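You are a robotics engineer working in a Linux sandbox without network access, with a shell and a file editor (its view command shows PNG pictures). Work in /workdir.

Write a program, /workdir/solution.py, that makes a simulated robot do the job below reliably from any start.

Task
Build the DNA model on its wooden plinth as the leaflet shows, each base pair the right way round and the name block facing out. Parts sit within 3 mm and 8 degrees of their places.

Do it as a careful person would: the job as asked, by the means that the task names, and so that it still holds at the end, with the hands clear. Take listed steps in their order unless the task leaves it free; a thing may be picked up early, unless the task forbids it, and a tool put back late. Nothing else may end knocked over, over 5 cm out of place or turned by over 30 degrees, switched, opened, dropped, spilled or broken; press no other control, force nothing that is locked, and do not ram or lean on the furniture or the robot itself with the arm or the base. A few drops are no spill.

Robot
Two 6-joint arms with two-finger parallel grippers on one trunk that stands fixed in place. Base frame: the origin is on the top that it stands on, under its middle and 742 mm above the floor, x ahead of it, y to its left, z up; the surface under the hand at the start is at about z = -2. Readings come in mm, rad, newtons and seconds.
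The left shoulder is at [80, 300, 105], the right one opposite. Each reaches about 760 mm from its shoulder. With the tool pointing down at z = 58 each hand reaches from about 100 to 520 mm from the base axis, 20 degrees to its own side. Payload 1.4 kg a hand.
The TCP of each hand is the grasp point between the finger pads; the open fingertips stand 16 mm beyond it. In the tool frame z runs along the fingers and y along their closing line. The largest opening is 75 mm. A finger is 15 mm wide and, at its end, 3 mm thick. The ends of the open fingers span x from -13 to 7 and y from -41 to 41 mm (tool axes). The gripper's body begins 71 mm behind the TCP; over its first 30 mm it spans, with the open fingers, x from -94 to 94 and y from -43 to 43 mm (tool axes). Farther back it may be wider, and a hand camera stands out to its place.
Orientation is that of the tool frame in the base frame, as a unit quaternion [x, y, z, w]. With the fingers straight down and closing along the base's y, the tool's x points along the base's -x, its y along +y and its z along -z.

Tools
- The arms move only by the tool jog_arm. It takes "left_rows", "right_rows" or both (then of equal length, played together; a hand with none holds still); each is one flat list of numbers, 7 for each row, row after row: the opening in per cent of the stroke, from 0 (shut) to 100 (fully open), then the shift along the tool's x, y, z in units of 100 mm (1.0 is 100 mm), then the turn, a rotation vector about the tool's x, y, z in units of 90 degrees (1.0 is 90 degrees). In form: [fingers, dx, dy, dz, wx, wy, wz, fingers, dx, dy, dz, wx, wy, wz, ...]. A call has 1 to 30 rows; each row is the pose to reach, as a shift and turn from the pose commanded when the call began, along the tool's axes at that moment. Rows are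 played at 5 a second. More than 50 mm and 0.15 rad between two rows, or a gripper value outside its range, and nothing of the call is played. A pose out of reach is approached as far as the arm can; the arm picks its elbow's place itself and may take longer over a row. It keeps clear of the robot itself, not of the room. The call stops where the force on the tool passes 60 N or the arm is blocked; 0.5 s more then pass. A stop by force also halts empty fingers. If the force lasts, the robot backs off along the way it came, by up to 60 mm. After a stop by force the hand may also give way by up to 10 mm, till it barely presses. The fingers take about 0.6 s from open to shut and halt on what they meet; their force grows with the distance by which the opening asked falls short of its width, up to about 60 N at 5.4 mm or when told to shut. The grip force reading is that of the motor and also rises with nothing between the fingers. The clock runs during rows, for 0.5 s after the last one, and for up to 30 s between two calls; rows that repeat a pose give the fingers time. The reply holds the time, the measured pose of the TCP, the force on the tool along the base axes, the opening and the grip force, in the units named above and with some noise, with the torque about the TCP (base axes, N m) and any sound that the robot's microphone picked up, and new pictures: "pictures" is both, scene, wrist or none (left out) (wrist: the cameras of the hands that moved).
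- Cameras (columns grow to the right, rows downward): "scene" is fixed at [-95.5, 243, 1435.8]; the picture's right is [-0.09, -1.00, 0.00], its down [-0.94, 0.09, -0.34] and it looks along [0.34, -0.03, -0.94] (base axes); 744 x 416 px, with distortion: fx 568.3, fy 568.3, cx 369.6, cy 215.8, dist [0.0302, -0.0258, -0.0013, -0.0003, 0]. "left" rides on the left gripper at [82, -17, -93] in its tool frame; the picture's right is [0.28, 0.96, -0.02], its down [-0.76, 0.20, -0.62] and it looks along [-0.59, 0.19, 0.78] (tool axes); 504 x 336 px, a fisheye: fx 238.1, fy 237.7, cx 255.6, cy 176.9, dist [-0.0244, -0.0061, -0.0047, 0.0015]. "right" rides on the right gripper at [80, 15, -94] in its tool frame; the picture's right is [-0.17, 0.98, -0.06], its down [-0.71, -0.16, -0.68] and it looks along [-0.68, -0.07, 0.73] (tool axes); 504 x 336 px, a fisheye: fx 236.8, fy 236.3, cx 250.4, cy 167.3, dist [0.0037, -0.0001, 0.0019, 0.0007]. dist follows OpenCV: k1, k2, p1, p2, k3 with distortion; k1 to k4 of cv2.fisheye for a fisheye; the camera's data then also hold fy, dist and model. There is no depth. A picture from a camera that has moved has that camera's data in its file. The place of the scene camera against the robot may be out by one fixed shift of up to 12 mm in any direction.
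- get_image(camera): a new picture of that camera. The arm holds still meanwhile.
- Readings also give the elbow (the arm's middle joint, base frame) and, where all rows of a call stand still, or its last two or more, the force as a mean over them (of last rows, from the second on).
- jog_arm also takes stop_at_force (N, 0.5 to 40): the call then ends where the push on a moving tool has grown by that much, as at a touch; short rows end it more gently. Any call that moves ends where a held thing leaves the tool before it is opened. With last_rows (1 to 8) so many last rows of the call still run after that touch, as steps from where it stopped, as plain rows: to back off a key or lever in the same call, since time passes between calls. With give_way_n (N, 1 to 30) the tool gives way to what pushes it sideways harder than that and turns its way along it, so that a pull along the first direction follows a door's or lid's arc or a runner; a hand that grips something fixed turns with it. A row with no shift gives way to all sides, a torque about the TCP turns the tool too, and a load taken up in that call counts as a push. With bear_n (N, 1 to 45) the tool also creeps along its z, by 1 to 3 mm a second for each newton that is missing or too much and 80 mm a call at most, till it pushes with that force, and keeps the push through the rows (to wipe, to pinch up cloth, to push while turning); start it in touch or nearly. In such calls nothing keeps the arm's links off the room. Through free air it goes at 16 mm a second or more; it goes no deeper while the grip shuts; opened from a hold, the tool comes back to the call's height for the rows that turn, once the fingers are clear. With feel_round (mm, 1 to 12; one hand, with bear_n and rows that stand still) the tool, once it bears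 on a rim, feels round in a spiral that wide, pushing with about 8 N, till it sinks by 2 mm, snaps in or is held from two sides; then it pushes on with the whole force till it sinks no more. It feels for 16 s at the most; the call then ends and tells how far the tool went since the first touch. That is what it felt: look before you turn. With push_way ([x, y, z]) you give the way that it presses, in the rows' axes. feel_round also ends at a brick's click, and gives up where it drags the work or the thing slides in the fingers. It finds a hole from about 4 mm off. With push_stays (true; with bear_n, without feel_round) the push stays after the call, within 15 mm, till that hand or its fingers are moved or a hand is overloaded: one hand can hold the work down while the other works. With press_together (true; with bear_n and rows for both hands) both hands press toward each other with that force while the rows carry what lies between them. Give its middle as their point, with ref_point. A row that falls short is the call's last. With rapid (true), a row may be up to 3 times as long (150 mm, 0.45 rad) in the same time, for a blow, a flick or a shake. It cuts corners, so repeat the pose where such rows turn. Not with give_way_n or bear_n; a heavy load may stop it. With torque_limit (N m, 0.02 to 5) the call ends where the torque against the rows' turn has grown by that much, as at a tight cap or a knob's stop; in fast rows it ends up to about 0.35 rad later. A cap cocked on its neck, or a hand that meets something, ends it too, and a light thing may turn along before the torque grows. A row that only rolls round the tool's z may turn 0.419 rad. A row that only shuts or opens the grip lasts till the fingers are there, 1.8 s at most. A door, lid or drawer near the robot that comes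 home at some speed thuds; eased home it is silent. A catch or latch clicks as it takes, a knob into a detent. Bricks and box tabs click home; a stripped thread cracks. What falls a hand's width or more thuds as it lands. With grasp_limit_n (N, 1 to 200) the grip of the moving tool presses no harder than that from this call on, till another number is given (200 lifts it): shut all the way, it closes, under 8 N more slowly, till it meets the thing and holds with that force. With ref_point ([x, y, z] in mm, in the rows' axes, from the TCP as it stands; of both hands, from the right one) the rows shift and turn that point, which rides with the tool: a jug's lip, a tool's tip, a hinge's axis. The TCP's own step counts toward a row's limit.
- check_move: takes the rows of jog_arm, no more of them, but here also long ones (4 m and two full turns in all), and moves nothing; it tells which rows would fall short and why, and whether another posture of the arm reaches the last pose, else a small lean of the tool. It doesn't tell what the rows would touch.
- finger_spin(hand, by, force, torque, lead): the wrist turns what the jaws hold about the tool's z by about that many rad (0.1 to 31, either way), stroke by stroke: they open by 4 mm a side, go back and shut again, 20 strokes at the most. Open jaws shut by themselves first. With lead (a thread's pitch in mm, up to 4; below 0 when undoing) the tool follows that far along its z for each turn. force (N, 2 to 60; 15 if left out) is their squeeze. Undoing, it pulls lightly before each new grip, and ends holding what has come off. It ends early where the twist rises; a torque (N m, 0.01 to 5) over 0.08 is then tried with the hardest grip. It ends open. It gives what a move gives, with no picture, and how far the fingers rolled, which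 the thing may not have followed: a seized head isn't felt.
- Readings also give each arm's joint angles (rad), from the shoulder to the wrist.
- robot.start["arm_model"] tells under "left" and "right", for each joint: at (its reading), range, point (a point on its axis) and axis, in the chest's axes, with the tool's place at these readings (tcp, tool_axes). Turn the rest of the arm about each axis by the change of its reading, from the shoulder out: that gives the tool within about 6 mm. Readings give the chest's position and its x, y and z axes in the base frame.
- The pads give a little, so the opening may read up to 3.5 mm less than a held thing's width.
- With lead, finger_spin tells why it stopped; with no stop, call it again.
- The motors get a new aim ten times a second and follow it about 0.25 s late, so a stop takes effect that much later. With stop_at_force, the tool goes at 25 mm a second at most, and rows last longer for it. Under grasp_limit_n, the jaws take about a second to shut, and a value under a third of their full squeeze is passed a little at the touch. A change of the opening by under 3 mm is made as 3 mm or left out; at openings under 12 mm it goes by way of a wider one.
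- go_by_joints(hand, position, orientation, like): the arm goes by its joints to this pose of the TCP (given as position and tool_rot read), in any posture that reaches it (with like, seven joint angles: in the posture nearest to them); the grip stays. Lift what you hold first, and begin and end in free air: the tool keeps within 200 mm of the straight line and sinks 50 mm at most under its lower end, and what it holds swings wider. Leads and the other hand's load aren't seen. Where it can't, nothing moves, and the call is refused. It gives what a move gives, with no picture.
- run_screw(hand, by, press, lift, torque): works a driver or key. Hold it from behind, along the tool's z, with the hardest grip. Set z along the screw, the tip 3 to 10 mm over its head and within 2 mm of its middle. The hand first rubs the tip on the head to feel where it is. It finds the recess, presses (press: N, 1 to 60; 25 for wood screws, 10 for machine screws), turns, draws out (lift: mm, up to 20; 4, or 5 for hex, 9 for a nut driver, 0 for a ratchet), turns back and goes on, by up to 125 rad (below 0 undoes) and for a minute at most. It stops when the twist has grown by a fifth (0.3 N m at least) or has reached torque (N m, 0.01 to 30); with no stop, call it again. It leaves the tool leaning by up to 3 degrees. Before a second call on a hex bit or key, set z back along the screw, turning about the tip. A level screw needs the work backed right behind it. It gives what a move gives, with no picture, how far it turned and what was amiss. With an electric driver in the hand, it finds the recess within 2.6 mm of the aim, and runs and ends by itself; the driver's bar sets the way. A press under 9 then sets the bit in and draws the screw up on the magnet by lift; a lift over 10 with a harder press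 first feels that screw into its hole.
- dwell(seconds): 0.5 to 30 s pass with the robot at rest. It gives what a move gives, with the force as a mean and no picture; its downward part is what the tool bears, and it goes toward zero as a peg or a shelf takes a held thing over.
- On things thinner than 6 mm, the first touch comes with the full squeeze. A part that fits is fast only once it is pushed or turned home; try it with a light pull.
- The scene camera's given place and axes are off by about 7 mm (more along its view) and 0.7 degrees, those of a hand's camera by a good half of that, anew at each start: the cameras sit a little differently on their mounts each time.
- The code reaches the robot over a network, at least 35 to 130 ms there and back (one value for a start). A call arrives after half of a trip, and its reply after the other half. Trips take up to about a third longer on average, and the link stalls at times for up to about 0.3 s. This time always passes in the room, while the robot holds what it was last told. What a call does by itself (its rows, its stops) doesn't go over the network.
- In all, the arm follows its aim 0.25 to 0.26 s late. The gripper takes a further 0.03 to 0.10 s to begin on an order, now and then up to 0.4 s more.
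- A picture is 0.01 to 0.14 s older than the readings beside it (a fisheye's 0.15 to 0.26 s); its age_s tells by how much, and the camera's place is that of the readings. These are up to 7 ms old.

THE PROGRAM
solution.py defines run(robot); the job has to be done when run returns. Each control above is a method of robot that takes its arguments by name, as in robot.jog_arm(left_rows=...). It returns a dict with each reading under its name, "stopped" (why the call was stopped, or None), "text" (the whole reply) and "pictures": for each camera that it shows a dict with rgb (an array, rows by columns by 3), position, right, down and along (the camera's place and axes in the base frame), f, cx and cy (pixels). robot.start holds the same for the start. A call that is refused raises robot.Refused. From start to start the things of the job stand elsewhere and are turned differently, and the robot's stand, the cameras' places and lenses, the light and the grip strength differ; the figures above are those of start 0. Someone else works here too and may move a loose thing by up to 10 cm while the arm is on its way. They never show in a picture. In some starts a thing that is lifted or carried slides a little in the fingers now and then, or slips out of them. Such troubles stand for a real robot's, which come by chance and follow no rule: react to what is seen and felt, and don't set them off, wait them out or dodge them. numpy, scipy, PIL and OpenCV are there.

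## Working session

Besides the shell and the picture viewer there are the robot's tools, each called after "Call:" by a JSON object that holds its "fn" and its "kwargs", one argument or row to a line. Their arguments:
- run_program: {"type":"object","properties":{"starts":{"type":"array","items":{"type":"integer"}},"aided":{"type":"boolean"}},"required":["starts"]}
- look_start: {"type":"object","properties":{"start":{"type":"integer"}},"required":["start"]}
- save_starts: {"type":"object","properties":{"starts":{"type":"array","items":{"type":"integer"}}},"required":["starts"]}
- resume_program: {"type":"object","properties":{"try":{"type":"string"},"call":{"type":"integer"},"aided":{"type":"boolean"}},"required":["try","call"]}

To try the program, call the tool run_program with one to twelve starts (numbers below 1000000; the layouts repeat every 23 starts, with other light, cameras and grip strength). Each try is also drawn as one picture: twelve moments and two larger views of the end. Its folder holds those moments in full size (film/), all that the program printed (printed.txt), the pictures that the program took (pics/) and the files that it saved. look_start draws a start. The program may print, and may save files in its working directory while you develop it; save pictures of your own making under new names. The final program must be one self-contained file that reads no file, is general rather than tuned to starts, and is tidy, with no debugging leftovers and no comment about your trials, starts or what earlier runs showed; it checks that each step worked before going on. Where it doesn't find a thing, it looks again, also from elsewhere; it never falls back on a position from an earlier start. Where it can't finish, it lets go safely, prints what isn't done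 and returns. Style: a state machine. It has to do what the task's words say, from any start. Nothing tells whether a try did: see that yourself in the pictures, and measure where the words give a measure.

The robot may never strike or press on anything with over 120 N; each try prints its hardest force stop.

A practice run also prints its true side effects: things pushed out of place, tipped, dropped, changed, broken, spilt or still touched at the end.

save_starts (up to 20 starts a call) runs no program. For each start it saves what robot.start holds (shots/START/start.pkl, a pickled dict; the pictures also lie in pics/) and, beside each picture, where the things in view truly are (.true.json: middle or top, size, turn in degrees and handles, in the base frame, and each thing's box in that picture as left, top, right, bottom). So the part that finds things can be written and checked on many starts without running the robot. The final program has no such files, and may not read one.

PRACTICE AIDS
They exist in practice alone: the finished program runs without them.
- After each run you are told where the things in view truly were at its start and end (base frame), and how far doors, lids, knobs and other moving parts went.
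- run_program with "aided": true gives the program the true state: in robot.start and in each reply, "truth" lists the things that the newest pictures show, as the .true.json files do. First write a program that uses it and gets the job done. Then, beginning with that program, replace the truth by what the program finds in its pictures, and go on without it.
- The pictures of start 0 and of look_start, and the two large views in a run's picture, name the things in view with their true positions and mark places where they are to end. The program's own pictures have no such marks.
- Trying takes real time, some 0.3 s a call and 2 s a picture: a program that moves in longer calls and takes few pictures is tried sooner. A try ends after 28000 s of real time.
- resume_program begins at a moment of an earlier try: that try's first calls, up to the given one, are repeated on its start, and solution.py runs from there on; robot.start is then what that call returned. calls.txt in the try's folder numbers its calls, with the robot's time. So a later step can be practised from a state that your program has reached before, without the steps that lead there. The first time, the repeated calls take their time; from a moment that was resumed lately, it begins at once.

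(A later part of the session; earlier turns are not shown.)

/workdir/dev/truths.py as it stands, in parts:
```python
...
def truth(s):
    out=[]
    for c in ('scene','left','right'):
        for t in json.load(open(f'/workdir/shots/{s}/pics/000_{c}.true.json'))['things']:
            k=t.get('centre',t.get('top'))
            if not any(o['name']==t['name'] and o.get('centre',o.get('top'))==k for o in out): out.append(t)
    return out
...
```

```bash
cd /workdir && cat src/d_view.py && cat dev/cad.py && cat dev/P.json
```

```text
# ---------------------------------------------------------------------------
# Pictures, and fitting the models' edges to them
# ---------------------------------------------------------------------------


class Picture:
    """One hand-camera picture with its fisheye lens, balanced on the table's white."""

    def __init__(self, data):
        self.focal = np.array([data["f"], data.get("fy", data["f"])])
        self.centre = np.array([data["cx"], data["cy"]])
        self.distortion = np.asarray(data["dist"], float)
        self.raw = np.asarray(data["rgb"], np.float32)
        self.size = np.array(self.raw.shape[1::-1])
        u, _, vt = np.linalg.svd(np.c_[data["right"], data["down"], data["along"]])
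        self.read_pose = pose(u @ vt, data["position"])
        self.rgb = self.raw / 170.0

    def _bent(self, angle):
        return angle * np.polyval(np.r_[self.distortion[::-1], 1.0], angle ** 2)

    def pixels(self, points):
        r = np.maximum(np.hypot(points[..., 0], points[..., 1]), 1e-9)
        stretch = self._bent(np.arctan2(r, points[..., 2]).clip(0, 1.5)) / r
        return points[..., :2] * stretch[..., None] * self.focal + self.centre

    def rays(self, pixels):
        flat = (np.asarray(pixels, float) - self.centre) / self.focal
        grid = np.linspace(0, 1.5, 400)
        angle = np.interp(np.linalg.norm(flat, axis=-1), self._bent(grid), grid)[..., None]
        return np.concatenate([unit(flat) * np.sin(angle), np.cos(angle)], axis=-1)

    def inside(self, pixels, margin=4):
        """Whether pixels lie within the frame and within the lens's round field."""
        framed = ((pixels >= margin) & (pixels <= self.size - 1 - margin)).all(-1)
        return framed & (np.linalg.norm(pixels - self.centre, axis=-1) < 0.49 * self.size[0] - margin)

    def sample(self, pixels):
        grid = pixels.astype(np.float32)
        return cv2.remap(self.rgb, grid[..., 0], grid[..., 1], cv2.INTER_CUBIC,
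                         borderMode=cv2.BORDER_REPLICATE)

    def balance(self, camera):
        """Takes the bright, colourless stretch of the near table as white."""
        pixels = np.mgrid[0:self.size[0]:6, 0:self.size[1]:6].reshape(2, -1).T
        steep = (self.rays(pixels) @ camera[2, :3] < -0.45) & self.inside(pixels)
        colours = self.raw[pixels[steep, 1], pixels[steep, 0]]
        colours = colours[colours.min(1) > 0.62 * colours.max(1)]
        if len(colours) > 20:
            low, high = np.percentile(colours.sum(1), (72, 96))
            bright = colours[(colours.sum(1) >= low) & (colours.sum(1) <= high)]
            self.rgb = self.raw / np.maximum(np.median(bright, axis=0), 20.0)


def trace(scene, rays):
    """What rays from the camera meet in a scene of (shape, pose in the camera, size) entries."""
    depth, entry = np.full(len(rays), np.inf), np.full(len(rays), -1)
    solid, material = np.full(len(rays), -1), np.full(len(rays), TABLE)
    normal = np.zeros((len(rays), 3))
    for number, (shape, T, size) in enumerate(scene):
        near = np.flatnonzero(T[:3, 3] @ T[:3, 3] - (rays @ T[:3, 3]) ** 2 < (shape.reach * size) ** 2)
        if not len(near):
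            continue
        ray, far, which, facing = shape.cast(inverse(T)[:3, 3] / size, rays[near] @ T[:3, :3])
        nearer = far * size < depth[near[ray]]
        ray = near[ray[nearer]]
        depth[ray], entry[ray], solid[ray] = far[nearer] * size, number, which[nearer]
        material[ray], normal[ray] = shape.material[which[nearer]], facing[nearer] @ T[:3, :3].T
    return depth, entry, solid, material, normal


class Outline:
    """The edge points of one scene entry that should show, and the colour step across each."""

    def __init__(self, picture, scene, number, up, least_step=0.2):
        shape, T, size = scene[number]
        points, ways, solids = shape.contour(inverse(T)[:3, 3] / size)
        seen = apply(T, points * size)
        pixels = picture.pixels(seen)
        framed = np.flatnonzero(picture.inside(pixels))
        cells = np.floor(pixels[framed] / 2.0) @ (1, 1000) + solids[framed] * 1e6
        keep = framed[np.unique(cells, return_index=True)[1]]
        points, seen, pixels, solids = points[keep], seen[keep], pixels[keep], solids[keep]
        across = unit(picture.pixels(seen + 0.1 * ways[keep] @ T[:3, :3].T) - pixels)[:, ::-1] * (1, -1)
        probes = pixels + np.array([0.0, -0.4, 0.4, -2.0, 2.0])[:, None, None] * across
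        depth, entry, solid, material, normal = (
            a.reshape(5, len(points), *a.shape[1:])
            for a in trace(scene, picture.rays(probes.reshape(-1, 2))))
        far = np.linalg.norm(seen, axis=1)
        shade = np.where(entry < 0, 1.0, 0.62 + 0.38 * np.clip(normal @ up, -0.3, 1.0))
        colour = PAINT[material] * shade[..., None]
        step, wide_step = colour[2] - colour[1], colour[4] - colour[3]
        strength = np.linalg.norm(step, axis=1)
        good = ((depth[0] > far - 1.5) & (depth[1:3].min(0) > far - 8.0)
                & ((entry[1:3] == number) & (solid[1:3] == solids)).any(0)
                & (material != UNKNOWN).all(0) & (material[1:3] == material[3:5]).all(0)
                & (strength > least_step) & (np.linalg.norm(wide_step, axis=1) > least_step))
        self.points, self.across, self.step = points[good] * size, across[good], wide_step[good]
        self.solids, self.materials = solids[good], material[1:3, good]
        self.trust = np.where(self.materials[0] == self.materials[1], 0.25, 1.0)

    def search(self, picture, T, span):
        """Where each edge point shows within span pixels, and whether it was found at all."""
        pixels = picture.pixels(apply(T, self.points))
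        offsets = np.arange(-span - 1.5, span + 1.51, 0.5)
        line = pixels[:, None] + offsets[:, None] * self.across[:, None]
        along = self.across[:, None, ::-1] * (0.8, -0.8)
        colours = (picture.sample(line - along) + picture.sample(line) + picture.sample(line + along)) / 3
        grey = self.step.mean(1, keepdims=True)
        probe = self.step - 0.6 * grey
        profile = np.einsum("nkc,nc->nk", colours, probe / (probe * self.step).sum(1, keepdims=True))
        slope = (profile[:, 4:] - profile[:, :-4] + profile[:, 3:-1] - profile[:, 1:-3]) / 3
        peak, before, after = slope[:, 1:-1], slope[:, :-2], slope[:, 2:]
        offsets = offsets[3:-3]
        score = np.minimum(peak, 0.4) * (1 - 0.5 * (offsets / (span + 0.5)) ** 2)
        score = np.where((peak >= before) & (peak > after), score, 0.0)
        rows, best = np.arange(len(pixels)), score.argmax(1)
        peak, before, after = peak[rows, best], before[rows, best], after[rows, best]
        fine = 0.25 * (after - before) / np.maximum(2 * peak - before - after, 1e-6)
        found = (score[rows, best] > 0) & (peak > 0.09)
        return pixels + (offsets[best] + fine.clip(-0.5, 0.5))[:, None] * self.across, found

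    def misfit(self, picture, T, targets):
        """Each point's distance from its edge in pixels, and its slope by a twist of the body."""
        seen = apply(T, self.points)
        nudged = picture.pixels(seen + 0.01 * np.vstack([np.zeros(3), T[:3, :3].T])[:, None])
        off = ((nudged - targets) * self.across).sum(2)
        slope = (off[1:] - off[0]).T / 0.01
        return off[0], np.hstack([slope, np.cross(self.points, slope)])


class Fit:
    """A body's pose in the camera, fitted to the picture from a guess with a known spread."""

    EDGE_NOISE = 0.35

    def __init__(self, picture, scene, number, up, spread, spans=((6, 4, 3), (2, 2))):
        scene = list(scene)
        shape, guess, self.size = scene[number]
        self.pose, self.quality, self.count = guess, 0.0, 0
        self.information, self.pull = np.zeros((6, 6)), np.zeros(6)
        stiffness = np.diag(1 / np.square(spread))
        for group in spans:
            scene[number] = (shape, self.pose, self.size)
            self.outline = outline = Outline(picture, scene, number, up)
            if len(outline.points) < 12:
                self.quality, self.count = 0.0, 0
                return
            for span in group:
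                targets, found = outline.search(picture, self.pose, span)
                for width in (0.5 * span, 0.3 * span, 0.2 * span):
                    off, slope = outline.misfit(picture, self.pose, targets)
                    weight = found * outline.trust / (1 + (off / width) ** 2) ** 2 / width ** 2
                    drift = to_twist(inverse(guess) @ self.pose)
                    twist = np.linalg.solve((slope.T * weight) @ slope + stiffness,
                                            -(slope.T * weight) @ off - stiffness @ drift)
                    self.pose = self.pose @ from_twist(twist)
        off, slope = outline.misfit(picture, self.pose, targets)
        weight = found * outline.trust / (1 + (off / 0.6) ** 2) ** 2
        # Neighbouring points share their errors, so many of them count for only a few.
        weight /= self.EDGE_NOISE ** 2 * max(1.0, weight.sum() / 25)
        self.information, self.pull = (slope.T * weight) @ slope, -(slope.T * weight) @ off
        self.matched = found & (np.abs(off) < 0.9)
        self.count = len(off)
        self.quality = (self.matched * outline.trust).sum() / outline.trust.sum()


import sys,json,os
for f in ('a_geometry','b_solids','d_view'): exec(open(f'/workdir/src/{f}.py').read())
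P0=dict(
 rung=dict(hr=14,hh=9,px=8,py=4.5,pz=26,ch=1.3,aw=3.5,a0=3,a1=9,R=56,bz=7.5,br=7.5,ox=51,oy=16,oz=16.5,orr=5.2,rr=3,ex=50.5,ey=23,ez=22,sx=54.3,sy=-9.5,sz=4.5,ac=.8),
 pair=dict(L=44,W=11,H=8.8,cx=8,cy=6,hx=8.6,hy=5.2,sp=12),
 plinth=dict(a=70,h=22,dr=30,dh=26,hr=16,hh=45,pz=53,px=8,py=4.5,fy=-49,fx=36,fw=9,ft=3.5,fh=28,ang=126,bev=1.2,dr2=27,dh0=25,bev0=1.5),
 block=dict(a=35,b=8,h=20),
 cap=dict(r=13,h0=14,r1=12,h1=19,r2=8,h=23),
 finger=dict(n0=2,m0=2,f0=-6,g0=-6,t0=3,z1=-14,n1=2,m1=2,f1=-26,g1=-26,t1=7.5,z2=-51,n2=2,m2=2,f2=-52,g2=-52,t2=23,i1=0,i2=1))
def parts(kind,p):
    g=type('g',(),p)
    if kind=='rung':
        S=[(lathe((g.hr,0),(g.hr,g.hh)),GREY),(peg(g.px,g.py,g.hh,g.pz,g.ch),GREY)];B=[]
        for T in (turn(),turn(z=np.pi)):
            b=np.array([g.R,0,g.bz]);o=np.array([g.ox,g.oy,g.oz])
            S+=[(apply(T,box(12,g.R,-g.aw,g.aw,g.a0,g.a1)),GREY)]+[(apply(T,rod(u,v,g.rr)),PURPLE) for u,v in((b,o),(o,(g.ex,g.ey,g.ez)),(b,(g.sx,g.sy,g.sz)))]
            B+=[(apply(T,b),g.br,PURPLE),(apply(T,o),g.orr,ORANGE)]
        return S,B
    if kind in('AT','GC'):
        c1,c2=(GREEN,RED) if kind=='AT' else (YELLOW,BLUE)
        end=lambda x0,s:np.array([(s*x,y*t,z) for x,y in((x0,g.W),(g.L-g.cx,g.W),(g.L,g.W-g.cy)) for t in(1,-1) for z in(0,g.H)])
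        return [(end(g.hx,1),c1),(box(-g.hx,g.hx,g.hy,g.W,0,g.H),c1),(box(-g.hx,g.hx,-g.W,-g.hy,0,g.H),c1),(box(-g.sp,-g.hx,-g.W,g.W,0,g.H),c1),(end(g.sp,-1),c2)],[]
    if kind=='plinth':
        X,Y=g.fx+g.ft,g.fw+g.ft
        S=[(np.vstack([peg(g.a,g.a,g.bev0,g.h,g.bev),rectangle(g.bev0-g.a,g.a-g.bev0,g.bev0-g.a,g.a-g.bev0,0)]),WOOD),(lathe((g.dr,g.h),(g.dr,g.dh0),(g.hr,g.dh),sides=32),STEEL),(lathe((g.hr,g.dh),(g.hr,g.hh)),STEEL),(apply(turn(z=g.ang*DEG),peg(g.px,g.py,g.hh,g.pz,1.3)),STEEL)]
        S+=[(box(*b,g.h,g.fh)+(0,g.fy,0),STEEL) for b in((-X,X,g.fw,Y),(-X,X,-Y,-g.fw),(g.fx,X,-g.fw,g.fw),(-X,-g.fx,-g.fw,g.fw))]
        return S,[]
    if kind=='block': return [(box(-g.a,g.a,-g.b,g.b,0,g.h),WHITE)],[]
    if kind=='cap': return [(lathe((g.r,0),(g.r,g.h0),(g.r1,g.h1),(g.r2,g.h)),BLACK)],[]
    if kind in('finger','fingerm'):
        ring=lambda z,n,m,f,gg,i,t:[(n,i,z),(f,i,z),(m,t,z),(gg,t,z)]
        r0,r1,r2=ring(16,g.n0,g.m0,g.f0,g.g0,0,g.t0),ring(g.z1,g.n1,g.m1,g.f1,g.g1,g.i1,g.t1),ring(g.z2,g.n2,g.m2,g.f2,g.g2,g.i2,g.t2)
        m=np.array([1,1 if kind=='finger' else -1,1])
        return [(np.array(r0+r1,float)*m,FINGER),(np.array(r1+r2,float)*m,FINGER),(box(-60,5,-1,27,-75,-47)*m,UNKNOWN),(box(-94,8,-45,28,-100,-59)*m,UNKNOWN)],[]
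PK=lambda k:'pair' if k in('AT','GC') else 'finger' if k=='fingerm' else k
KINDS=['rung','AT','GC','plinth','block','cap','finger','fingerm']
def shapes(P): return {k:Shape(*parts(k,P[PK(k)])) for k in KINDS}

import pickle,time
from scipy.spatial.transform import Rotation as Rot
from scipy.spatial import cKDTree
np.set_printoptions(precision=2,suppress=True,linewidth=200)
def dshape(kind,p,names):
    def flat(p):
        S,B=parts(kind,p); return np.vstack([s[0] for s in S]),np.array([b[0] for b in B]).reshape(-1,3),np.array([b[1] for b in B])
    f0=flat(p); D=[[],[],[]]
    for n in names:
        f1=flat({**p,n:p[n]+1e-3})
        for d,a,b in zip(D,f0,f1): d.append((b-a)/1e-3)
    return [np.array(d) for d in D]
def dpoints(sh,D,ol,size):
    if not hasattr(sh,'tree'): sh.tree=cKDTree(np.c_[sh.edge_points,sh.edge_solid*100.])
    P=ol.points/size; out=np.zeros((len(D[0]),len(P),3))
    fl=ol.solids<sh.solid_count
    k=sh.tree.query(np.c_[P[fl],ol.solids[fl]*100.])[1]
    out[:,fl]=D[0][:,sh.edge_ends[k,0]]*(1-sh.edge_share[k])+D[0][:,sh.edge_ends[k,1]]*sh.edge_share[k]
    s=ol.solids[~fl]
    if len(s): out[:,~fl]=D[1][:,s-sh.solid_count]+D[2][:,s-sh.solid_count,None]*((P[~fl]-sh.centres[s])/sh.radii[s,None])
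    return out*size
def toolpose(o,c): return pose(Rot.from_quat(o[c+'_tool_rot']).as_matrix(),o[c+'_position'])
def overlay(pic,scene,up,sc=2,only=None):
    im=cv2.resize((np.sqrt(pic.rgb[:,:,::-1].clip(0,9))*220).clip(0,255).astype(np.uint8),None,fx=sc,fy=sc,interpolation=cv2.INTER_CUBIC)
    for n in (range(len(scene)) if only is None else only):
        ol=Outline(pic,scene,n,up)
        for u in pic.pixels(apply(scene[n][1],ol.points)): 
            x,y=((u+.5)*sc).astype(int); im[y-1:y+1,x-1:x+1]=(0,0,255)
    return im
def load_P():
    P={k:dict(v) for k,v in P0.items()}
    if os.path.exists('/workdir/dev/P.json'):
        for k,v in json.load(open('/workdir/dev/P.json')).items(): P[k].update({a:b for a,b in v.items() if a in P[k]})
    return P
def classify(pic):
    hsv=cv2.cvtColor(cv2.GaussianBlur(pic.rgb,(0,0),0.7),cv2.COLOR_RGB2HSV); h,s,v=hsv[...,0],hsv[...,1],hsv[...,2]
    L=np.where(v>0.55,TABLE,np.where(v>0.27,GREY,BLACK))
    sat=(s>0.33)&(s*v>0.1)
    for m,a,b in((RED,340,361),(RED,0,6),(ORANGE,6,22),(WOOD,22,38),(YELLOW,38,70),(GREEN,90,170),(BLUE,205,238),(PURPLE,245,295)): L[sat&(h>=a)&(h<b)]=m
    return L
KN={'model plinth':'plinth','name block':'block','backbone rung':'rung','green and red base pair':'AT','yellow and blue base pair':'GC'}
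def Ad(T):
    R,p=T[:3,:3],T[:3,3]; A=np.zeros((6,6)); A[:3,:3]=A[3:,3:]=R; A[:3,3:]=np.cross(p,R.T).T; return A
{"rung": {"hr": 14.966016735464692, "hh": 9.41773582134689, "px": 7.930210744259448, "py": 4.978197944678753, "pz": 25.39106449049048, "ch": 1.556663477447907, "aw": 3.989444212208754, "a0": 1.989044232722666, "a1": 7.564133973278734, "R": 55.00295457424411, "bz": 9.460301659237311, "br": 8.093065100797224, "ox": 52.59329186629903, "oy": 16.076942817326042, "oz": 18.369238993713488, "orr": 5.685052616029596, "rr": 3.498493640688954, "ex": 50.05568540664382, "ey": 22.71661077337846, "ez": 22.03608211448368, "sx": 54.142064158617806, "sy": -9.898763261547629, "sz": 3.6894076803930593, "ac": 0.8}, "pair": {"L": 43.619667418571424, "W": 10.800553539944142, "H": 8.018296811317736, "cx": 6.827474487387229, "cy": 4.998243170857481, "hx": 8.25190536472205, "hy": 5.315026158735789, "sp": 11.988277414657642}, "plinth": {"a": 69.56705026834136, "h": 20.443053846409335, "dr": 28.36249040077245, "dh": 28.557781089017386, "hr": 15.147172432246519, "hh": 45.581132837851285, "pz": 52.295196505293355, "px": 8.043762036386923, "py": 5.018117980791738, "fy": -52.88222013685057, "fx": 36.001003669681026, "fw": 8.689441280740738, "ft": 3.5849453754837834, "fh": 26.37126986627272, "ang": 123.96948957883254, "bev": 1.5973373085730502, "dr2": 27.0, "dh0": 28.11993527921036, "bev0": 4.457778410363829}, "block": {"a": 34.829634774036805, "b": 7.973717452919266, "h": 18.70905338317065}, "cap": {"r": 14.599588279890158, "h0": 15.735073574284524, "r1": 11.867450274725792, "h1": 20.48198321990689, "r2": 5.934479816487594, "h": 23.563580049822345}, "finger": {"n0": 6.234412975618986, "m0": 6.46930164209719, "f0": -5.372665031174112, "g0": -5.376822179434348, "t0": 2.711648339613656, "z1":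 -10.70535048456318, "n1": 5.01755702871572, "m1": 6.338507210392068, "f1": -28.874001681090384, "g1": -28.88370104902023, "t1": 7.581615160378265, "z2": -47.49156664468568, "n2": 7.858873300033554, "m2": 6.312275755954377, "f2": -62.480766587997074, "g2": -62.09413055576489, "t2": 22.951992297115172, "i1": 0.7908859151570371, "i2": 3.3970397597582638}}
```

```bash
cd /workdir && cat dev/kin.py dev/probe_head.py dev/truths.py dev/show.py && cat dev/p3.py
```

```text
import numpy as np, cv2
from scipy.spatial.transform import Rotation as Rot
def rodr(v): return cv2.Rodrigues(np.asarray(v,float))[0]
def rvec(R): return Rot.from_matrix(R).as_rotvec()
def pose(R=None,p=(0,0,0)):
    T=np.eye(4)
    if R is not None: T[:3,:3]=R
    T[:3,3]=p
    return T
def inv(T):
    return pose(T[:3,:3].T,-T[:3,:3].T@T[:3,3])
def Rz(a): return rodr([0,0,a])
def Ry(a): return rodr([0,a,0])
def Rx(a): return rodr([a,0,0])
DOWN=np.diag([-1.,1,-1])
J=[0,1,3,4,5,6]
class Kin:
    def __init__(s,start,side):
        m=start['arm_model'][side]
        c=np.array([0,0,105.])
        s.at=np.array(m['at'])[J]; s.rng=np.array(m['range'])[J]
        s.pt=np.array(m['point'])[J]+c; s.ax=np.array(m['axis'])[J]
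        s.ax/=np.linalg.norm(s.ax,axis=1)[:,None]
        R=np.array(m['tool_axes']).T
        Rq=Rot.from_quat(start[side+'_tool_rot']).as_matrix()
        if np.abs(R.T-Rq).sum()<np.abs(R-Rq).sum(): R=R.T
        s.T0=pose(Rot.from_matrix(R).as_matrix(),np.array(m['tcp'])+c)
    def fk(s,q,jac=False):
        T=np.eye(4); A=[];P=[]
        for i in range(6):
            A.append(T[:3,:3]@s.ax[i]); P.append(T[:3,:3]@s.pt[i]+T[:3,3])
            R=rodr(s.ax[i]*(q[i]-s.at[i]))
            T=T@pose(R,s.pt[i]-R@s.pt[i])
        T=T@s.T0
        if not jac: return T
        A=np.array(A);P=np.array(P)
        return T,np.vstack([np.cross(A,T[:3,3]-P).T,A.T]),P
    def ik(s,T,q=None,margin=0.0):
        q=np.array(s.at if q is None else q,float)
        W=np.array([1,1,1,200,200,200.])
        for it in range(60):
            F,Jm,_=s.fk(q,True)
            e=np.r_[T[:3,3]-F[:3,3],rvec(T[:3,:3]@F[:3,:3].T)]*W
            if np.abs(e).max()<0.02: break
            Jw=Jm*W[:,None]
            d=np.linalg.solve(Jw.T@Jw+25*np.eye(6),Jw.T@e)
            d*=min(1,0.4/max(1e-9,np.abs(d).max()))
            q=q+d
        q[5]=(q[5]+np.pi)%(2*np.pi)-np.pi
        return q,np.abs(e).max(),np.minimum(q-s.rng[:,0],s.rng[:,1]-q)
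import pickle
class Rec:
    def __init__(s,robot):
        s.r=robot; s.log=[('start',{},robot.start)]; s.start=robot.start; s.Refused=robot.Refused
    def __getattr__(s,n):
        def f(**k):
            o=getattr(s.r,n)(**k); s.log.append((n,k,o)); return o
        return f
    def save(s): pickle.dump(s.log,open('log.pkl','wb'))
def meas(o,side): return pose(Rot.from_quat(o[side+'_tool_rot']).as_matrix(),o[side+'_position'])
def goj(R,side,T):
    try:
        o=R.go_by_joints(hand=side,position=[float(v) for v in T[:3,3]],orientation=[float(v) for v in Rot.from_matrix(T[:3,:3]).as_quat()])
    except R.Refused as e:
        print('refused',e); return None
    M=meas(o,side)
    print(side,'t',o['clock'],T[:3,3].round(),'err',(M[:3,3]-T[:3,3]).round(1),np.degrees(rvec(M[:3,:3]@T[:3,:3].T)).round(1),o[side+'_contact_force'],o['stopped'])
    return o
def run(robot):
    R=Rec(robot)
    try: main(R)
    finally: R.save()
class PArm:
    def __init__(s,R,side):
        s.R=R;s.side=side;s.k=Kin(R.start,side);s.open=100.
        s.q=s.k.at.copy(); s.q[3]-=0.2; goj(R,side,s.k.fk(s.q))
    def rows(s,qs,opens=None):
        C=inv(s.k.fk(s.q)); out=[]
        for i,q in enumerate(qs):
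            D=C@s.k.fk(q); out+=[s.open if opens is None else opens[i],*(D[:3,3]/100),*(rvec(D[:3,:3])/(np.pi/2))]
        return [float(v) for v in out]
    def play(s,qs,opens=None,**k):
        o=s.R.jog_arm(**{s.side+'_rows':s.rows(qs,opens)},**k); s.q=np.array(qs[-1]); o['qcmd']=s.q.copy(); o['side']=s.side
        if o['stopped']: print('STOP',o['text'])
        return o
    def toq(s,q,hold=1,**k):
        A,B=s.k.fk(s.q),s.k.fk(q)
        n=int(max(np.linalg.norm(A[:3,3]-B[:3,3])/35,np.abs(q-s.q).sum()/0.25,np.linalg.norm(rvec(A[:3,:3].T@B[:3,:3]))/0.11))+1
        qs=[s.q+(q-s.q)*(i+1)/n for i in range(n)]+[q]*hold
        while len(qs)>20: s.play(qs[:20]); qs=qs[20:]
        return s.play(qs,**k)
    def ok(s,T):
        q,e,m=s.k.ik(T); return q if e<0.1 and m.min()>0.03 else None
    def to(s,T,**k):
        q=s.ok(T)
        if q is None: print('no ik',T[:3,3]); return None
        return s.toq(q,**k)
    def aim(s,p,lean,roll,side=0):
        b=np.arctan2(p[1]-s.k.pt[0][1],p[0]-60)
        return pose(Rz(b)@Ry(-np.radians(lean))@Rx(np.radians(side))@Rz(np.radians(roll))@DOWN,p)
import json,glob,pickle,numpy as np
def truth(s):
    out=[]
    for c in ('scene','left','right'):
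        for t in json.load(open(f'/workdir/shots/{s}/pics/000_{c}.true.json'))['things']:
            k=t.get('centre',t.get('top'))
            if not any(o['name']==t['name'] and o.get('centre',o.get('top'))==k for o in out): out.append(t)
    return out
if __name__=='__main__':
  for s in range(40):
    T=truth(s)
    names={}
    for t in T: names.setdefault(t['name'],[]).append(t)
    print(s,{k[:12]:(len(v),v[0]['size']) for k,v in names.items()})
    for n in names:
        if 'rung' in n or 'pair' in n: 
            if any(t['tilt'] for t in names[n]): print('TILT',names[n])
            continue
        for t in names[n]: print('      ',{k:v for k,v in t.items() if k not in('box','size')})
import sys,cv2,numpy as np
# usage: show.py out scale cols files...   (hand pictures are turned upright)
out,sc,cols=sys.argv[1],float(sys.argv[2]),int(sys.argv[3])
ims=[]
for f in sys.argv[4:]:
    crop=None
    if '@' in f: f,c=f.split('@'); crop=list(map(int,c.split(',')))
    im=cv2.imread(f)
    if 'left' in f or 'right' in f: im=im[::-1,::-1]
    if crop: im=im[crop[1]:crop[1]+crop[3],crop[0]:crop[0]+crop[2]]
    im=cv2.resize(im,None,fx=sc,fy=sc,interpolation=cv2.INTER_CUBIC if sc>1 else cv2.INTER_AREA)
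    cv2.putText(im,f.split('/')[-1][:-4],(3,14),0,.5,(0,255,255),1)
    ims.append(im)
h=max(i.shape[0] for i in ims);w=max(i.shape[1] for i in ims)
ims=[cv2.copyMakeBorder(i,0,h-i.shape[0],0,w-i.shape[1],0) for i in ims]
while len(ims)%cols: ims.append(ims[0]*0)
cv2.imwrite(out,np.vstack([np.hstack(ims[i:i+cols]) for i in range(0,len(ims),cols)]))
def main(R):
    L=PArm(R,'left')
    T=L.aim([330,380,100],5,0)
    L.to(T,hold=0)
    for i in range(6): o=R.dwell(seconds=0.5); o['qcmd']=L.q
    for ax in (0,1,2):
        for st in (.5,.5,.5,.5,0,0,-.5,-.5,-.5,-.5,0,0,2,0,-2,0):
            T[ax,3]+=st; L.play([L.ok(T)])
    for st in (-2,-2,-2,-2,-2,-2,0,0,12,0,0,-12,0,0):
        T[2,3]+=st; L.play([L.ok(T)])
    for i in range(3): o=R.dwell(seconds=3); o['qcmd']=L.q
```

View /workdir/start0/pics/000_scene.png

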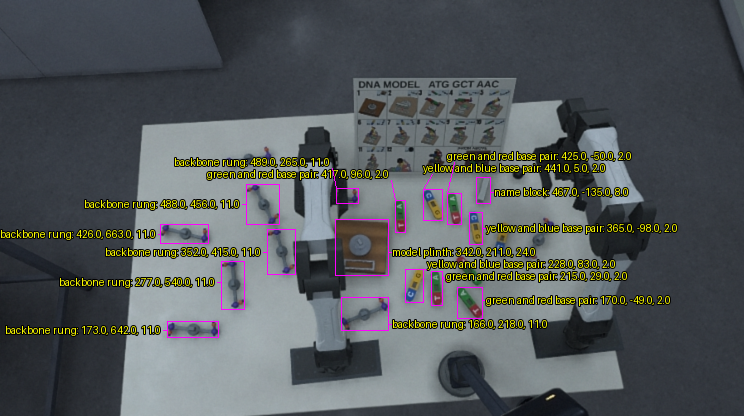

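```bash
cd /workdir && ls view runs runs/004_start0/pics | head -80; python3 -c "
import sys; sys.path.insert(0,'dev')
from truths import *
for t in truth(0): print({k:v for k,v in t.items() if k!='box'})
"; cat shots/0/pics/000_scene.true.json | head -c 1500
```

```text
runs:
002_start1
004_start0
005_start0
006_start0
006_start14
006_start3
006_start6

runs/004_start0/pics:
000_left.json
000_left.png
000_right.json
000_right.png
000_scene.json
000_scene.png
003_left.json
003_left.png
005_left.json
005_left.png
007_left.json
007_left.png
009_left.json
009_left.png
013_left.json
013_left.png
015_left.json
015_left.png
018_left.json
018_left.png
020_left.json
020_left.png
023_left.json
023_left.png
026_right.json
026_right.png
028_right.json
028_right.png
030_right.json
030_right.png
033_right.json
033_right.png
035_right.json
035_right.png
037_right.json
037_right.png
038_scene.json
038_scene.png

view:
a.png
b.png
scenes0.png
scenes12.png
scenes18.png
scenes6.png
{'name': 'model plinth', 'centre': [342.0, 211.0, 24.0], 'size': [138.0, 138.0, 52.0], 'yaw': -99.0, 'tilt': 0, 'foot_top_z': [-2.0, 50.0]}
{'name': 'name block', 'centre': [467.0, -135.0, 8.0], 'size': [69.0, 16.0, 20.0], 'yaw': -24.0, 'tilt': 0, 'foot_top_z': [-2.0, 18.0]}
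{'name': 'backbone rung', 'centre': [166.0, 218.0, 11.0], 'size': [125.0, 47.0, 26.0], 'yaw': -75.0, 'tilt': 0, 'foot_top_z': [-2.0, 24.0]}
{'name': 'green and red base pair', 'centre': [170.0, -49.0, 2.0], 'size': [87.0, 22.0, 9.0], 'yaw': 29.0, 'tilt': 0, 'foot_top_z': [-2.0, 7.0]}
{'name': 'backbone rung', 'centre': [352.0, 415.0, 11.0], 'size': [125.0, 47.0, 26.0], 'yaw': 11.0, 'tilt': 0, 'foot_top_z': [-2.0, 24.0]}
{'name': 'green and red base pair', 'centre': [417.0, 96.0, 2.0], 'size': [87.0, 22.0, 9.0], 'yaw': -2.0, 'tilt': 0, 'foot_top_z': [-2.0, 7.0]}
{'name': 'backbone rung', 'centre': [277.0, 540.0, 11.0], 'size': [125.0, 47.0, 26.0], 'yaw': 3.0, 'tilt': 0, 'foot_top_z': [-2.0, 24.0]}
{'name': 'yellow and blue base pair', 'centre': [228.0, 83.0, 2.0], 'size': [87.0, 22.0, 9.0], 'yaw': -29.0, 'tilt': 0, 'foot_top_z': [-2.0, 7.0]}
{'name': 'backbone rung', 'centre': [173.0, 642.0, 11.0], 'size': [125.0, 47.0, 26.0], 'yaw': -102.0, 'tilt': 0, 'foot_top_z': [-2.0, 24.0]}
{'name': 'yellow and blue base pair', 'centre': [441.0, 5.0, 2.0], 'size': [87.0, 22.0, 9.0], 'yaw': -162.0, 'tilt': 0, 'foot_top_z': [-2.0, 7.0]}
{'name': 'backbone rung', 'centre': [489.0, 265.0, 11.0], 'size': [125.0, 47.0, 26.0], 'yaw': 77.0, 'tilt': 0, 'foot_top_z': [-2.0, 24.0]}
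{'name': 'yellow and blue base pair', 'centre': [365.0, -98.0, 2.0], 'size': [87.0, 22.0, 9.0], 'yaw': -179.0, 'tilt': 0, 'foot_top_z': [-2.0, 7.0]}
{'name': 'backbone rung', 'centre': [488.0, 456.0, 11.0], 'size': [125.0, 47.0, 26.0], 'yaw': 22.0, 'tilt': 0, 'foot_top_z': [-2.0, 24.0]}
{'name': 'green and red base pair', 'centre': [215.0, 29.0, 2.0], 'size': [87.0, 22.0, 9.0], 'yaw': -3.0, 'tilt': 0, 'foot_top_z': [-2.0, 7.0]}
{'name': 'backbone rung', 'centre': [426.0, 663.0, 11.0], 'size': [125.0, 47.0, 26.0], 'yaw': 69.0, 'tilt': 0, 'foot_top_z': [-2.0, 24.0]}
{'name': 'green and red base pair', 'centre': [425.0, -50.0, 2.0], 'size': [87.0, 22.0, 9.0], 'yaw': 2.0, 'tilt': 0, 'foot_top_z': [-2.0, 7.0]}
{"time_s": 0.0, "things": [{"name": "model plinth", "centre": [342.0, 211.0, 24.0], "size": [138.0, 138.0, 52.0], "yaw": -99.0, "tilt": 0, "foot_top_z": [-2.0, 50.0], "box": [335, 219, 388, 275]}, {"name": "name block", "centre": [467.0, -135.0, 8.0], "size": [69.0, 16.0, 20.0], "yaw": -24.0, "tilt": 0, "foot_top_z": [-2.0, 18.0], "box": [476, 177, 490, 203]}, {"name": "backbone rung", "centre": [166.0, 218.0, 11.0], "size": [125.0, 47.0, 26.0], "yaw": -75.0, "tilt": 0, "foot_top_z": [-2.0, 24.0], "box": [341, 297, 388, 330]}, {"name": "green and red base pair", "centre": [170.0, -49.0, 2.0], "size": [87.0, 22.0, 9.0], "yaw": 29.0, "tilt": 0, "foot_top_z": [-2.0, 7.0], "box": [457, 287, 482, 318]}, {"name": "backbone rung", "centre": [352.0, 415.0, 11.0], "size": [125.0, 47.0, 26.0], "yaw": 11.0, "tilt": 0, "foot_top_z": [-2.0, 24.0], "box": [267, 229, 295, 274]}, {"name": "green and red base pair", "centre": [417.0, 96.0, 2.0], "size": [87.0, 22.0, 9.0], "yaw": -2.0, "tilt": 0, "foot_top_z": [-2.0, 7.0], "box": [395, 200, 405, 232]}, {"name": "backbone rung", "centre":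 [277.0, 540.0, 11.0], "size": [125.0, 47.0, 26.0], "yaw": 3.0, "tilt": 0, "foot_top_z": [-2.0, 24.0], "box": [221, 261, 244, 309]}, {"name": "yellow and blue base pair", "centre": [228.0, 83.0, 2.0], "size": [87.0, 22.0, 9.0], "yaw": -29.0, "tilt": 0, "foot_top_z": [-2.0, 7.0], "box": [405, 269, 423, 302]}, {"name": "backbone rung", "centre": [173.0, 642.0, 11.0], "size": [125.0, 47.0, 26.0], "yaw": -102.0, "t
```

```bash
cd /workdir && python3 dev/show.py view/a.png 0.8 4 runs/004_start0/pics/0{03,05,07,09,13,15,18,20,23}_left.png runs/004_start0/pics/0{26,28,30,33,35,37}_right.png
```

```text
(no output)
```

View /workdir/view/a.png

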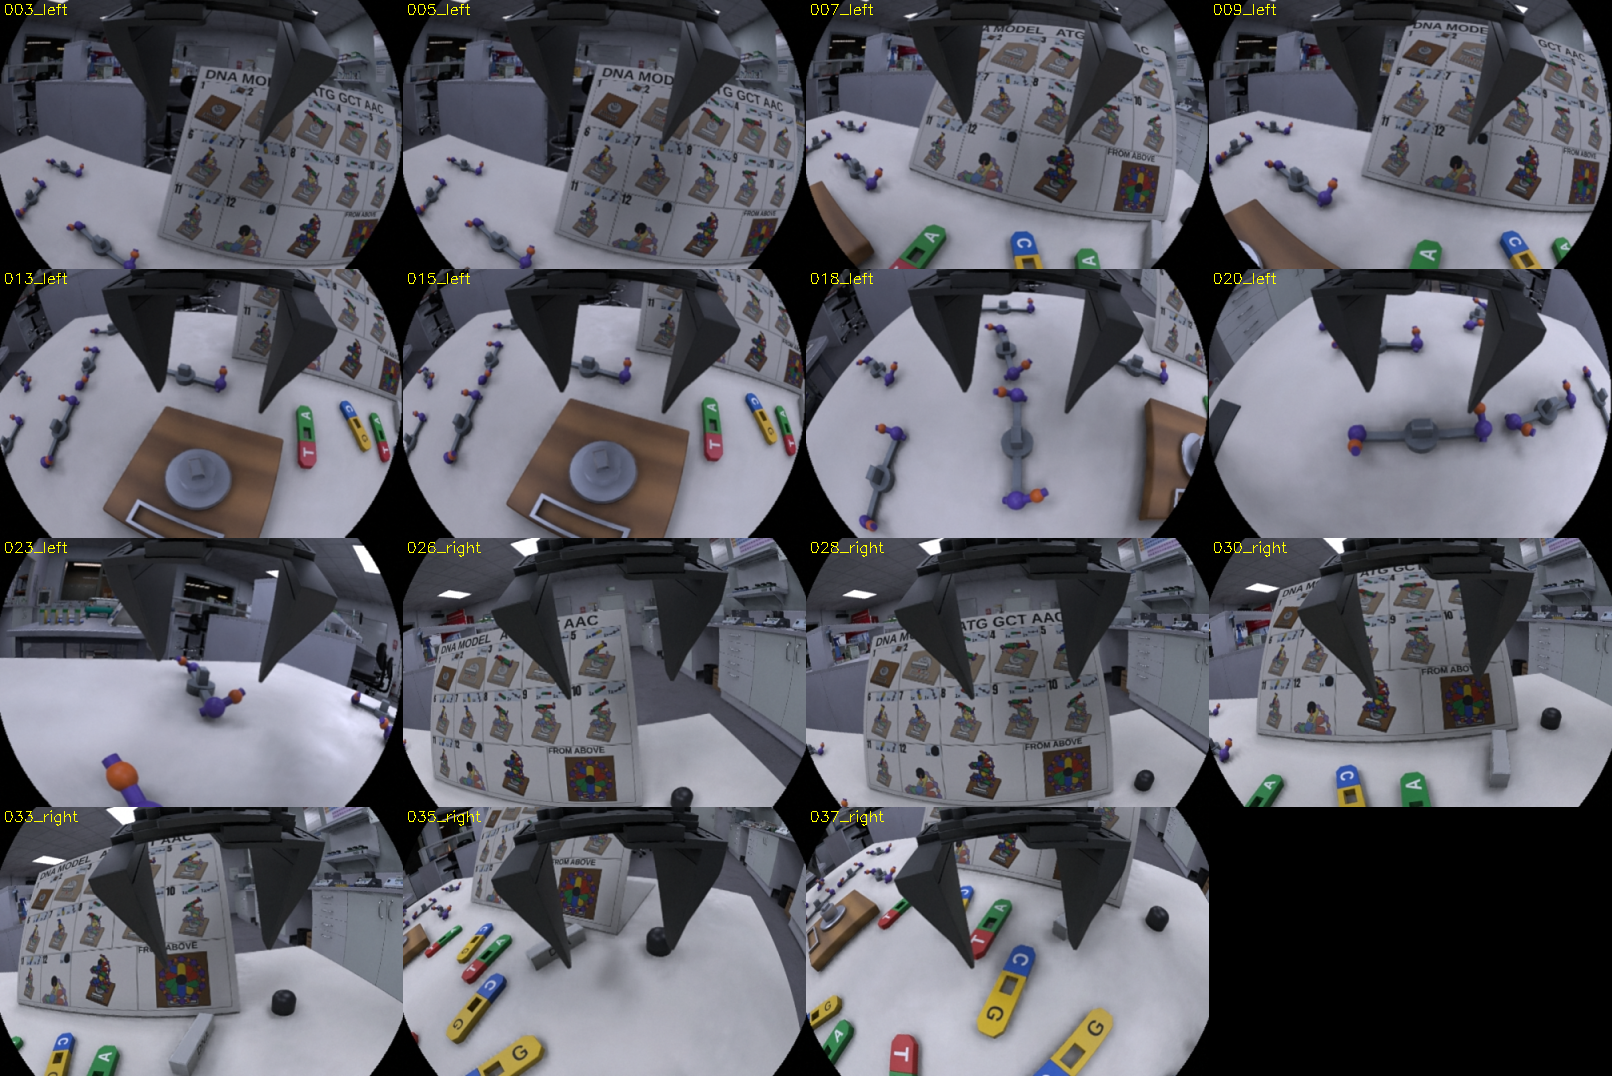

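View /workdir/view/scenes18.png

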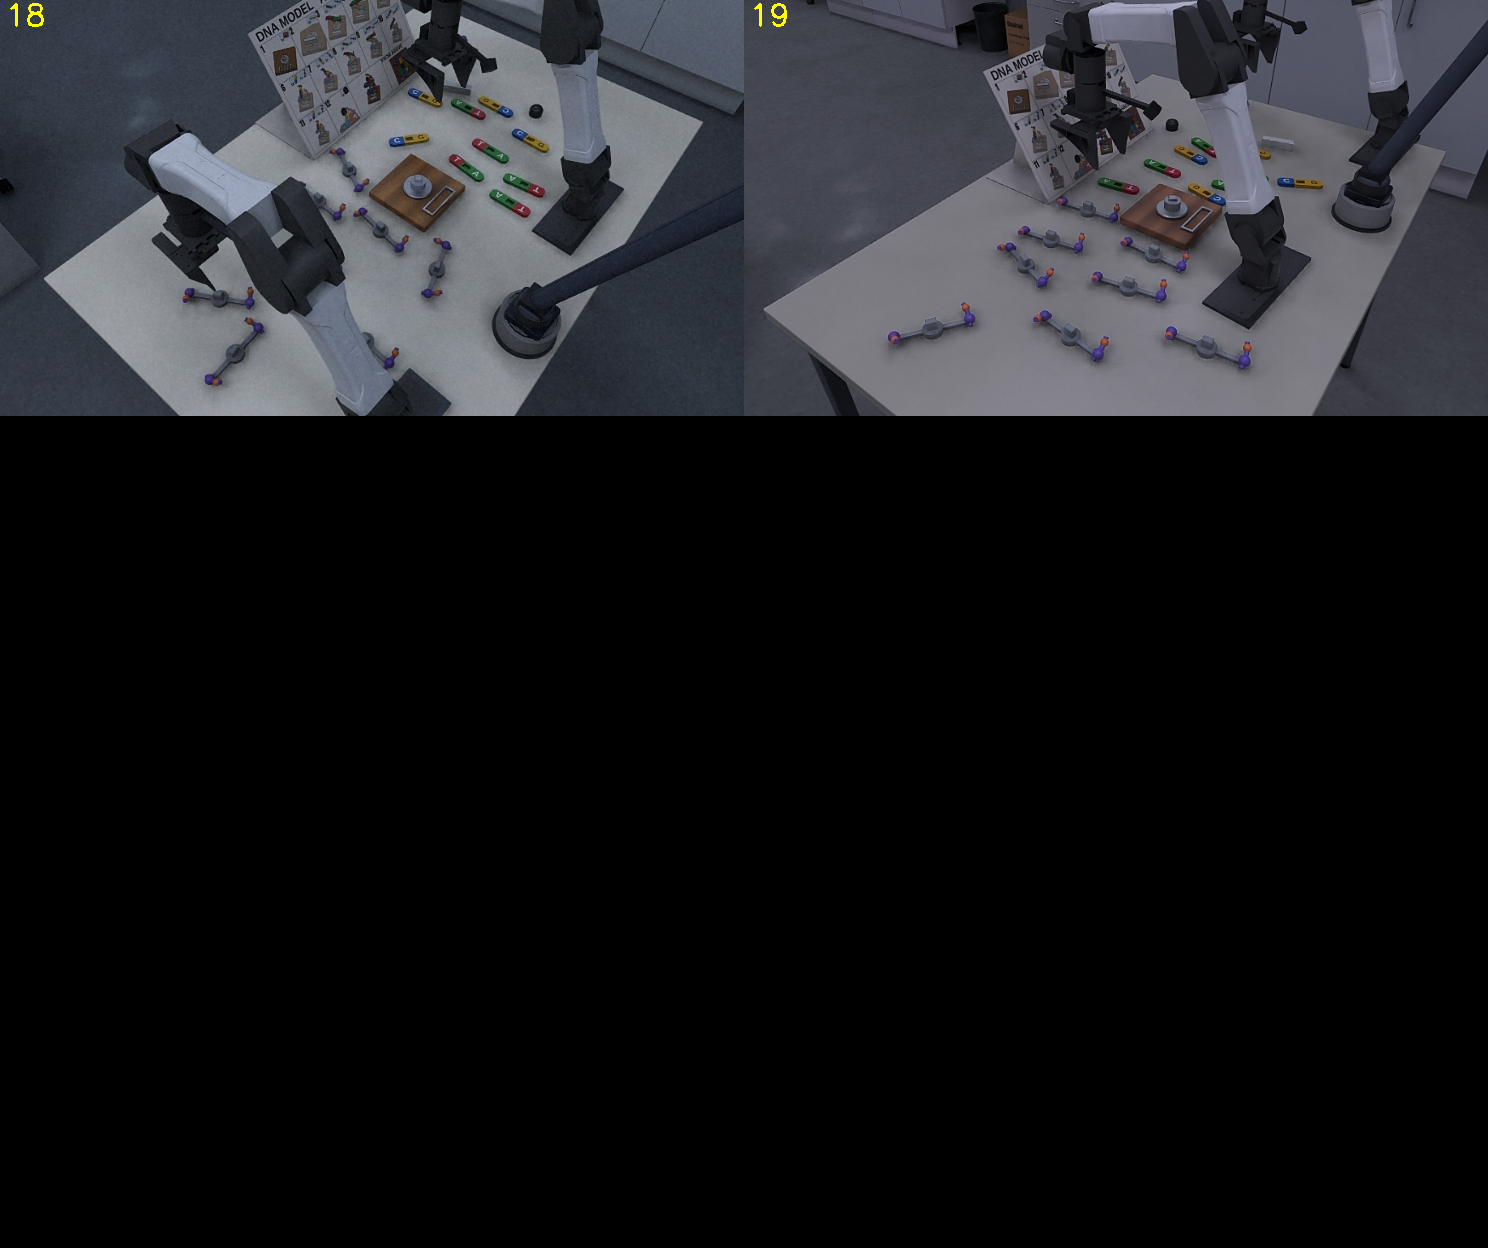

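```bash
cd /workdir && python3 dev/show.py view/a.png 5 2 runs/004_start0/pics/030_right.png@270,130,130,120 runs/004_start0/pics/033_right.png@180,150,120,120; df -h /workdir | tail -1; cat runs/004_start0/pics/030_right.json; python3 - <<'E'
import pickle,cv2,numpy as np
L=pickle.load(open('/workdir/runs/005_start0/log.pkl','rb'))
import glob
fs=sorted(glob.glob('/workdir/runs/005_start0/pics/*.png'));print(fs[:6])
for i,(n,k,o) in enumerate(L[:6]):
    print(i,n,list(o.get('pictures',{})))
o=L[3][2]; print({k:v for k,v in o.items() if k not in('pictures','truth')})
for c,p in o['pictures'].items():
    print({k:v for k,v in p.items() if k!='rgb'})
    for f in fs[:8]:
        im=cv2.imread(f)[:,:,::-1]
        if im.shape==p['rgb'].shape: print(f,np.abs(im.astype(int)-p['rgb']).max())
print(L[0][2]['arm_model'])
E
```

```text
/dev/vda        252G  1.6G   80G   2% /
{"position": [341.4, -44.8, 140.0], "right": [0.1054, 0.9844, 0.1405], "down": [0.1936, -0.1588, 0.9681], "along": [0.9754, -0.0748, -0.2074], "f": 236.8, "cx": 250.4, "cy": 167.3, "fy": 236.3, "dist": [0.0037, -0.0001, 0.0019, 0.0007], "model": "fisheye", "age_s": 0.206}['/workdir/runs/005_start0/pics/000_left.png', '/workdir/runs/005_start0/pics/000_right.png', '/workdir/runs/005_start0/pics/000_scene.png', '/workdir/runs/005_start0/pics/006_left.png', '/workdir/runs/005_start0/pics/008_left.png', '/workdir/runs/005_start0/pics/009_left.png']
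0 start ['scene', 'right', 'left']
1 go_by_joints []
2 go_by_joints []
3 check_move []
4 check_move []
5 jog_arm []
{'stopped': None, 'text': 'every row is in reach', 'every row is in reach': ''}
{'left': {'at': [0.00698, 0.44, 0.0, 1.32174, 1.39679, 1.56835, 0.00803], 'range': [[-2.58309, 3.01942], [-1.53589, 2.05949], [0.0, 0.0], [0.03491, 3.05433], [-1.53589, 1.53589], [0.03491, 3.10669], [-2.05949, 2.05949]], 'point': [[60.0, 300.0, -40.9], [80.0, 299.8, 0.0], [80.0, 299.8, 0.0], [192.4, 299.0, 238.9], [444.4, 297.3, 251.3], [482.6, 297.0, 176.7], [442.5, 297.2, 142.0]], 'axis': [[0.0, 0.0, -1.0], [0.0071, 1.0, 0.0], [0.0, 0.0, 0.0], [0.0071, 1.0, 0.0], [0.0071, 1.0, 0.0], [0.9998, -0.0071, -0.0168], [0.0168, 0.0022, 0.9999]], 'slides': [False, False, False, False, False, False, False], 'tcp': [396.3, 296.9, 11.8], 'tool_axes': [[-0.9999, -0.001, 0.0168], [-0.0011, 1.0, -0.0022], [-0.0168, -0.0022, -0.9999]]}, 'right': {'at': [0.0075, 0.45326, 0.0, 1.28631, 1.42768, 1.56748, 0.00803], 'range': [[-2.58309, 3.01942], [-1.53589, 2.05949], [0.0, 0.0], [0.03491, 3.05433], [-1.53589, 1.53589], [0.03491, 3.10669], [-2.05949, 2.05949]], 'point': [[60.0, -300.0, -40.9], [80.0, -299.8, 0.0], [80.0, -299.8, 0.0], [195.6, -299.0, 237.4], [447.2, -297.1, 255.4], [484.8, -296.8, 180.4], [444.4, -297.0, 146.1]], 'axis': [[0.0, 0.0, 1.0], [-0.0075, 1.0, 0.0], [0.0, 0.0, 0.0], [-0.0075, 1.0, 0.0], [-0.0075, 1.0, 0.0], [-0.9996, -0.0075, 0.0257], [-0.0257, 0.0032, -0.9997]], 'slides': [False, False, False, False, False, False, False], 'tcp': [397.0, -296.6, 16.3], 'tool_axes': [[-0.9997, 0.0005, 0.0257], [0.0006, 1.0, 0.0032], [-0.0257, 0.0032, -0.9997]]}}
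```

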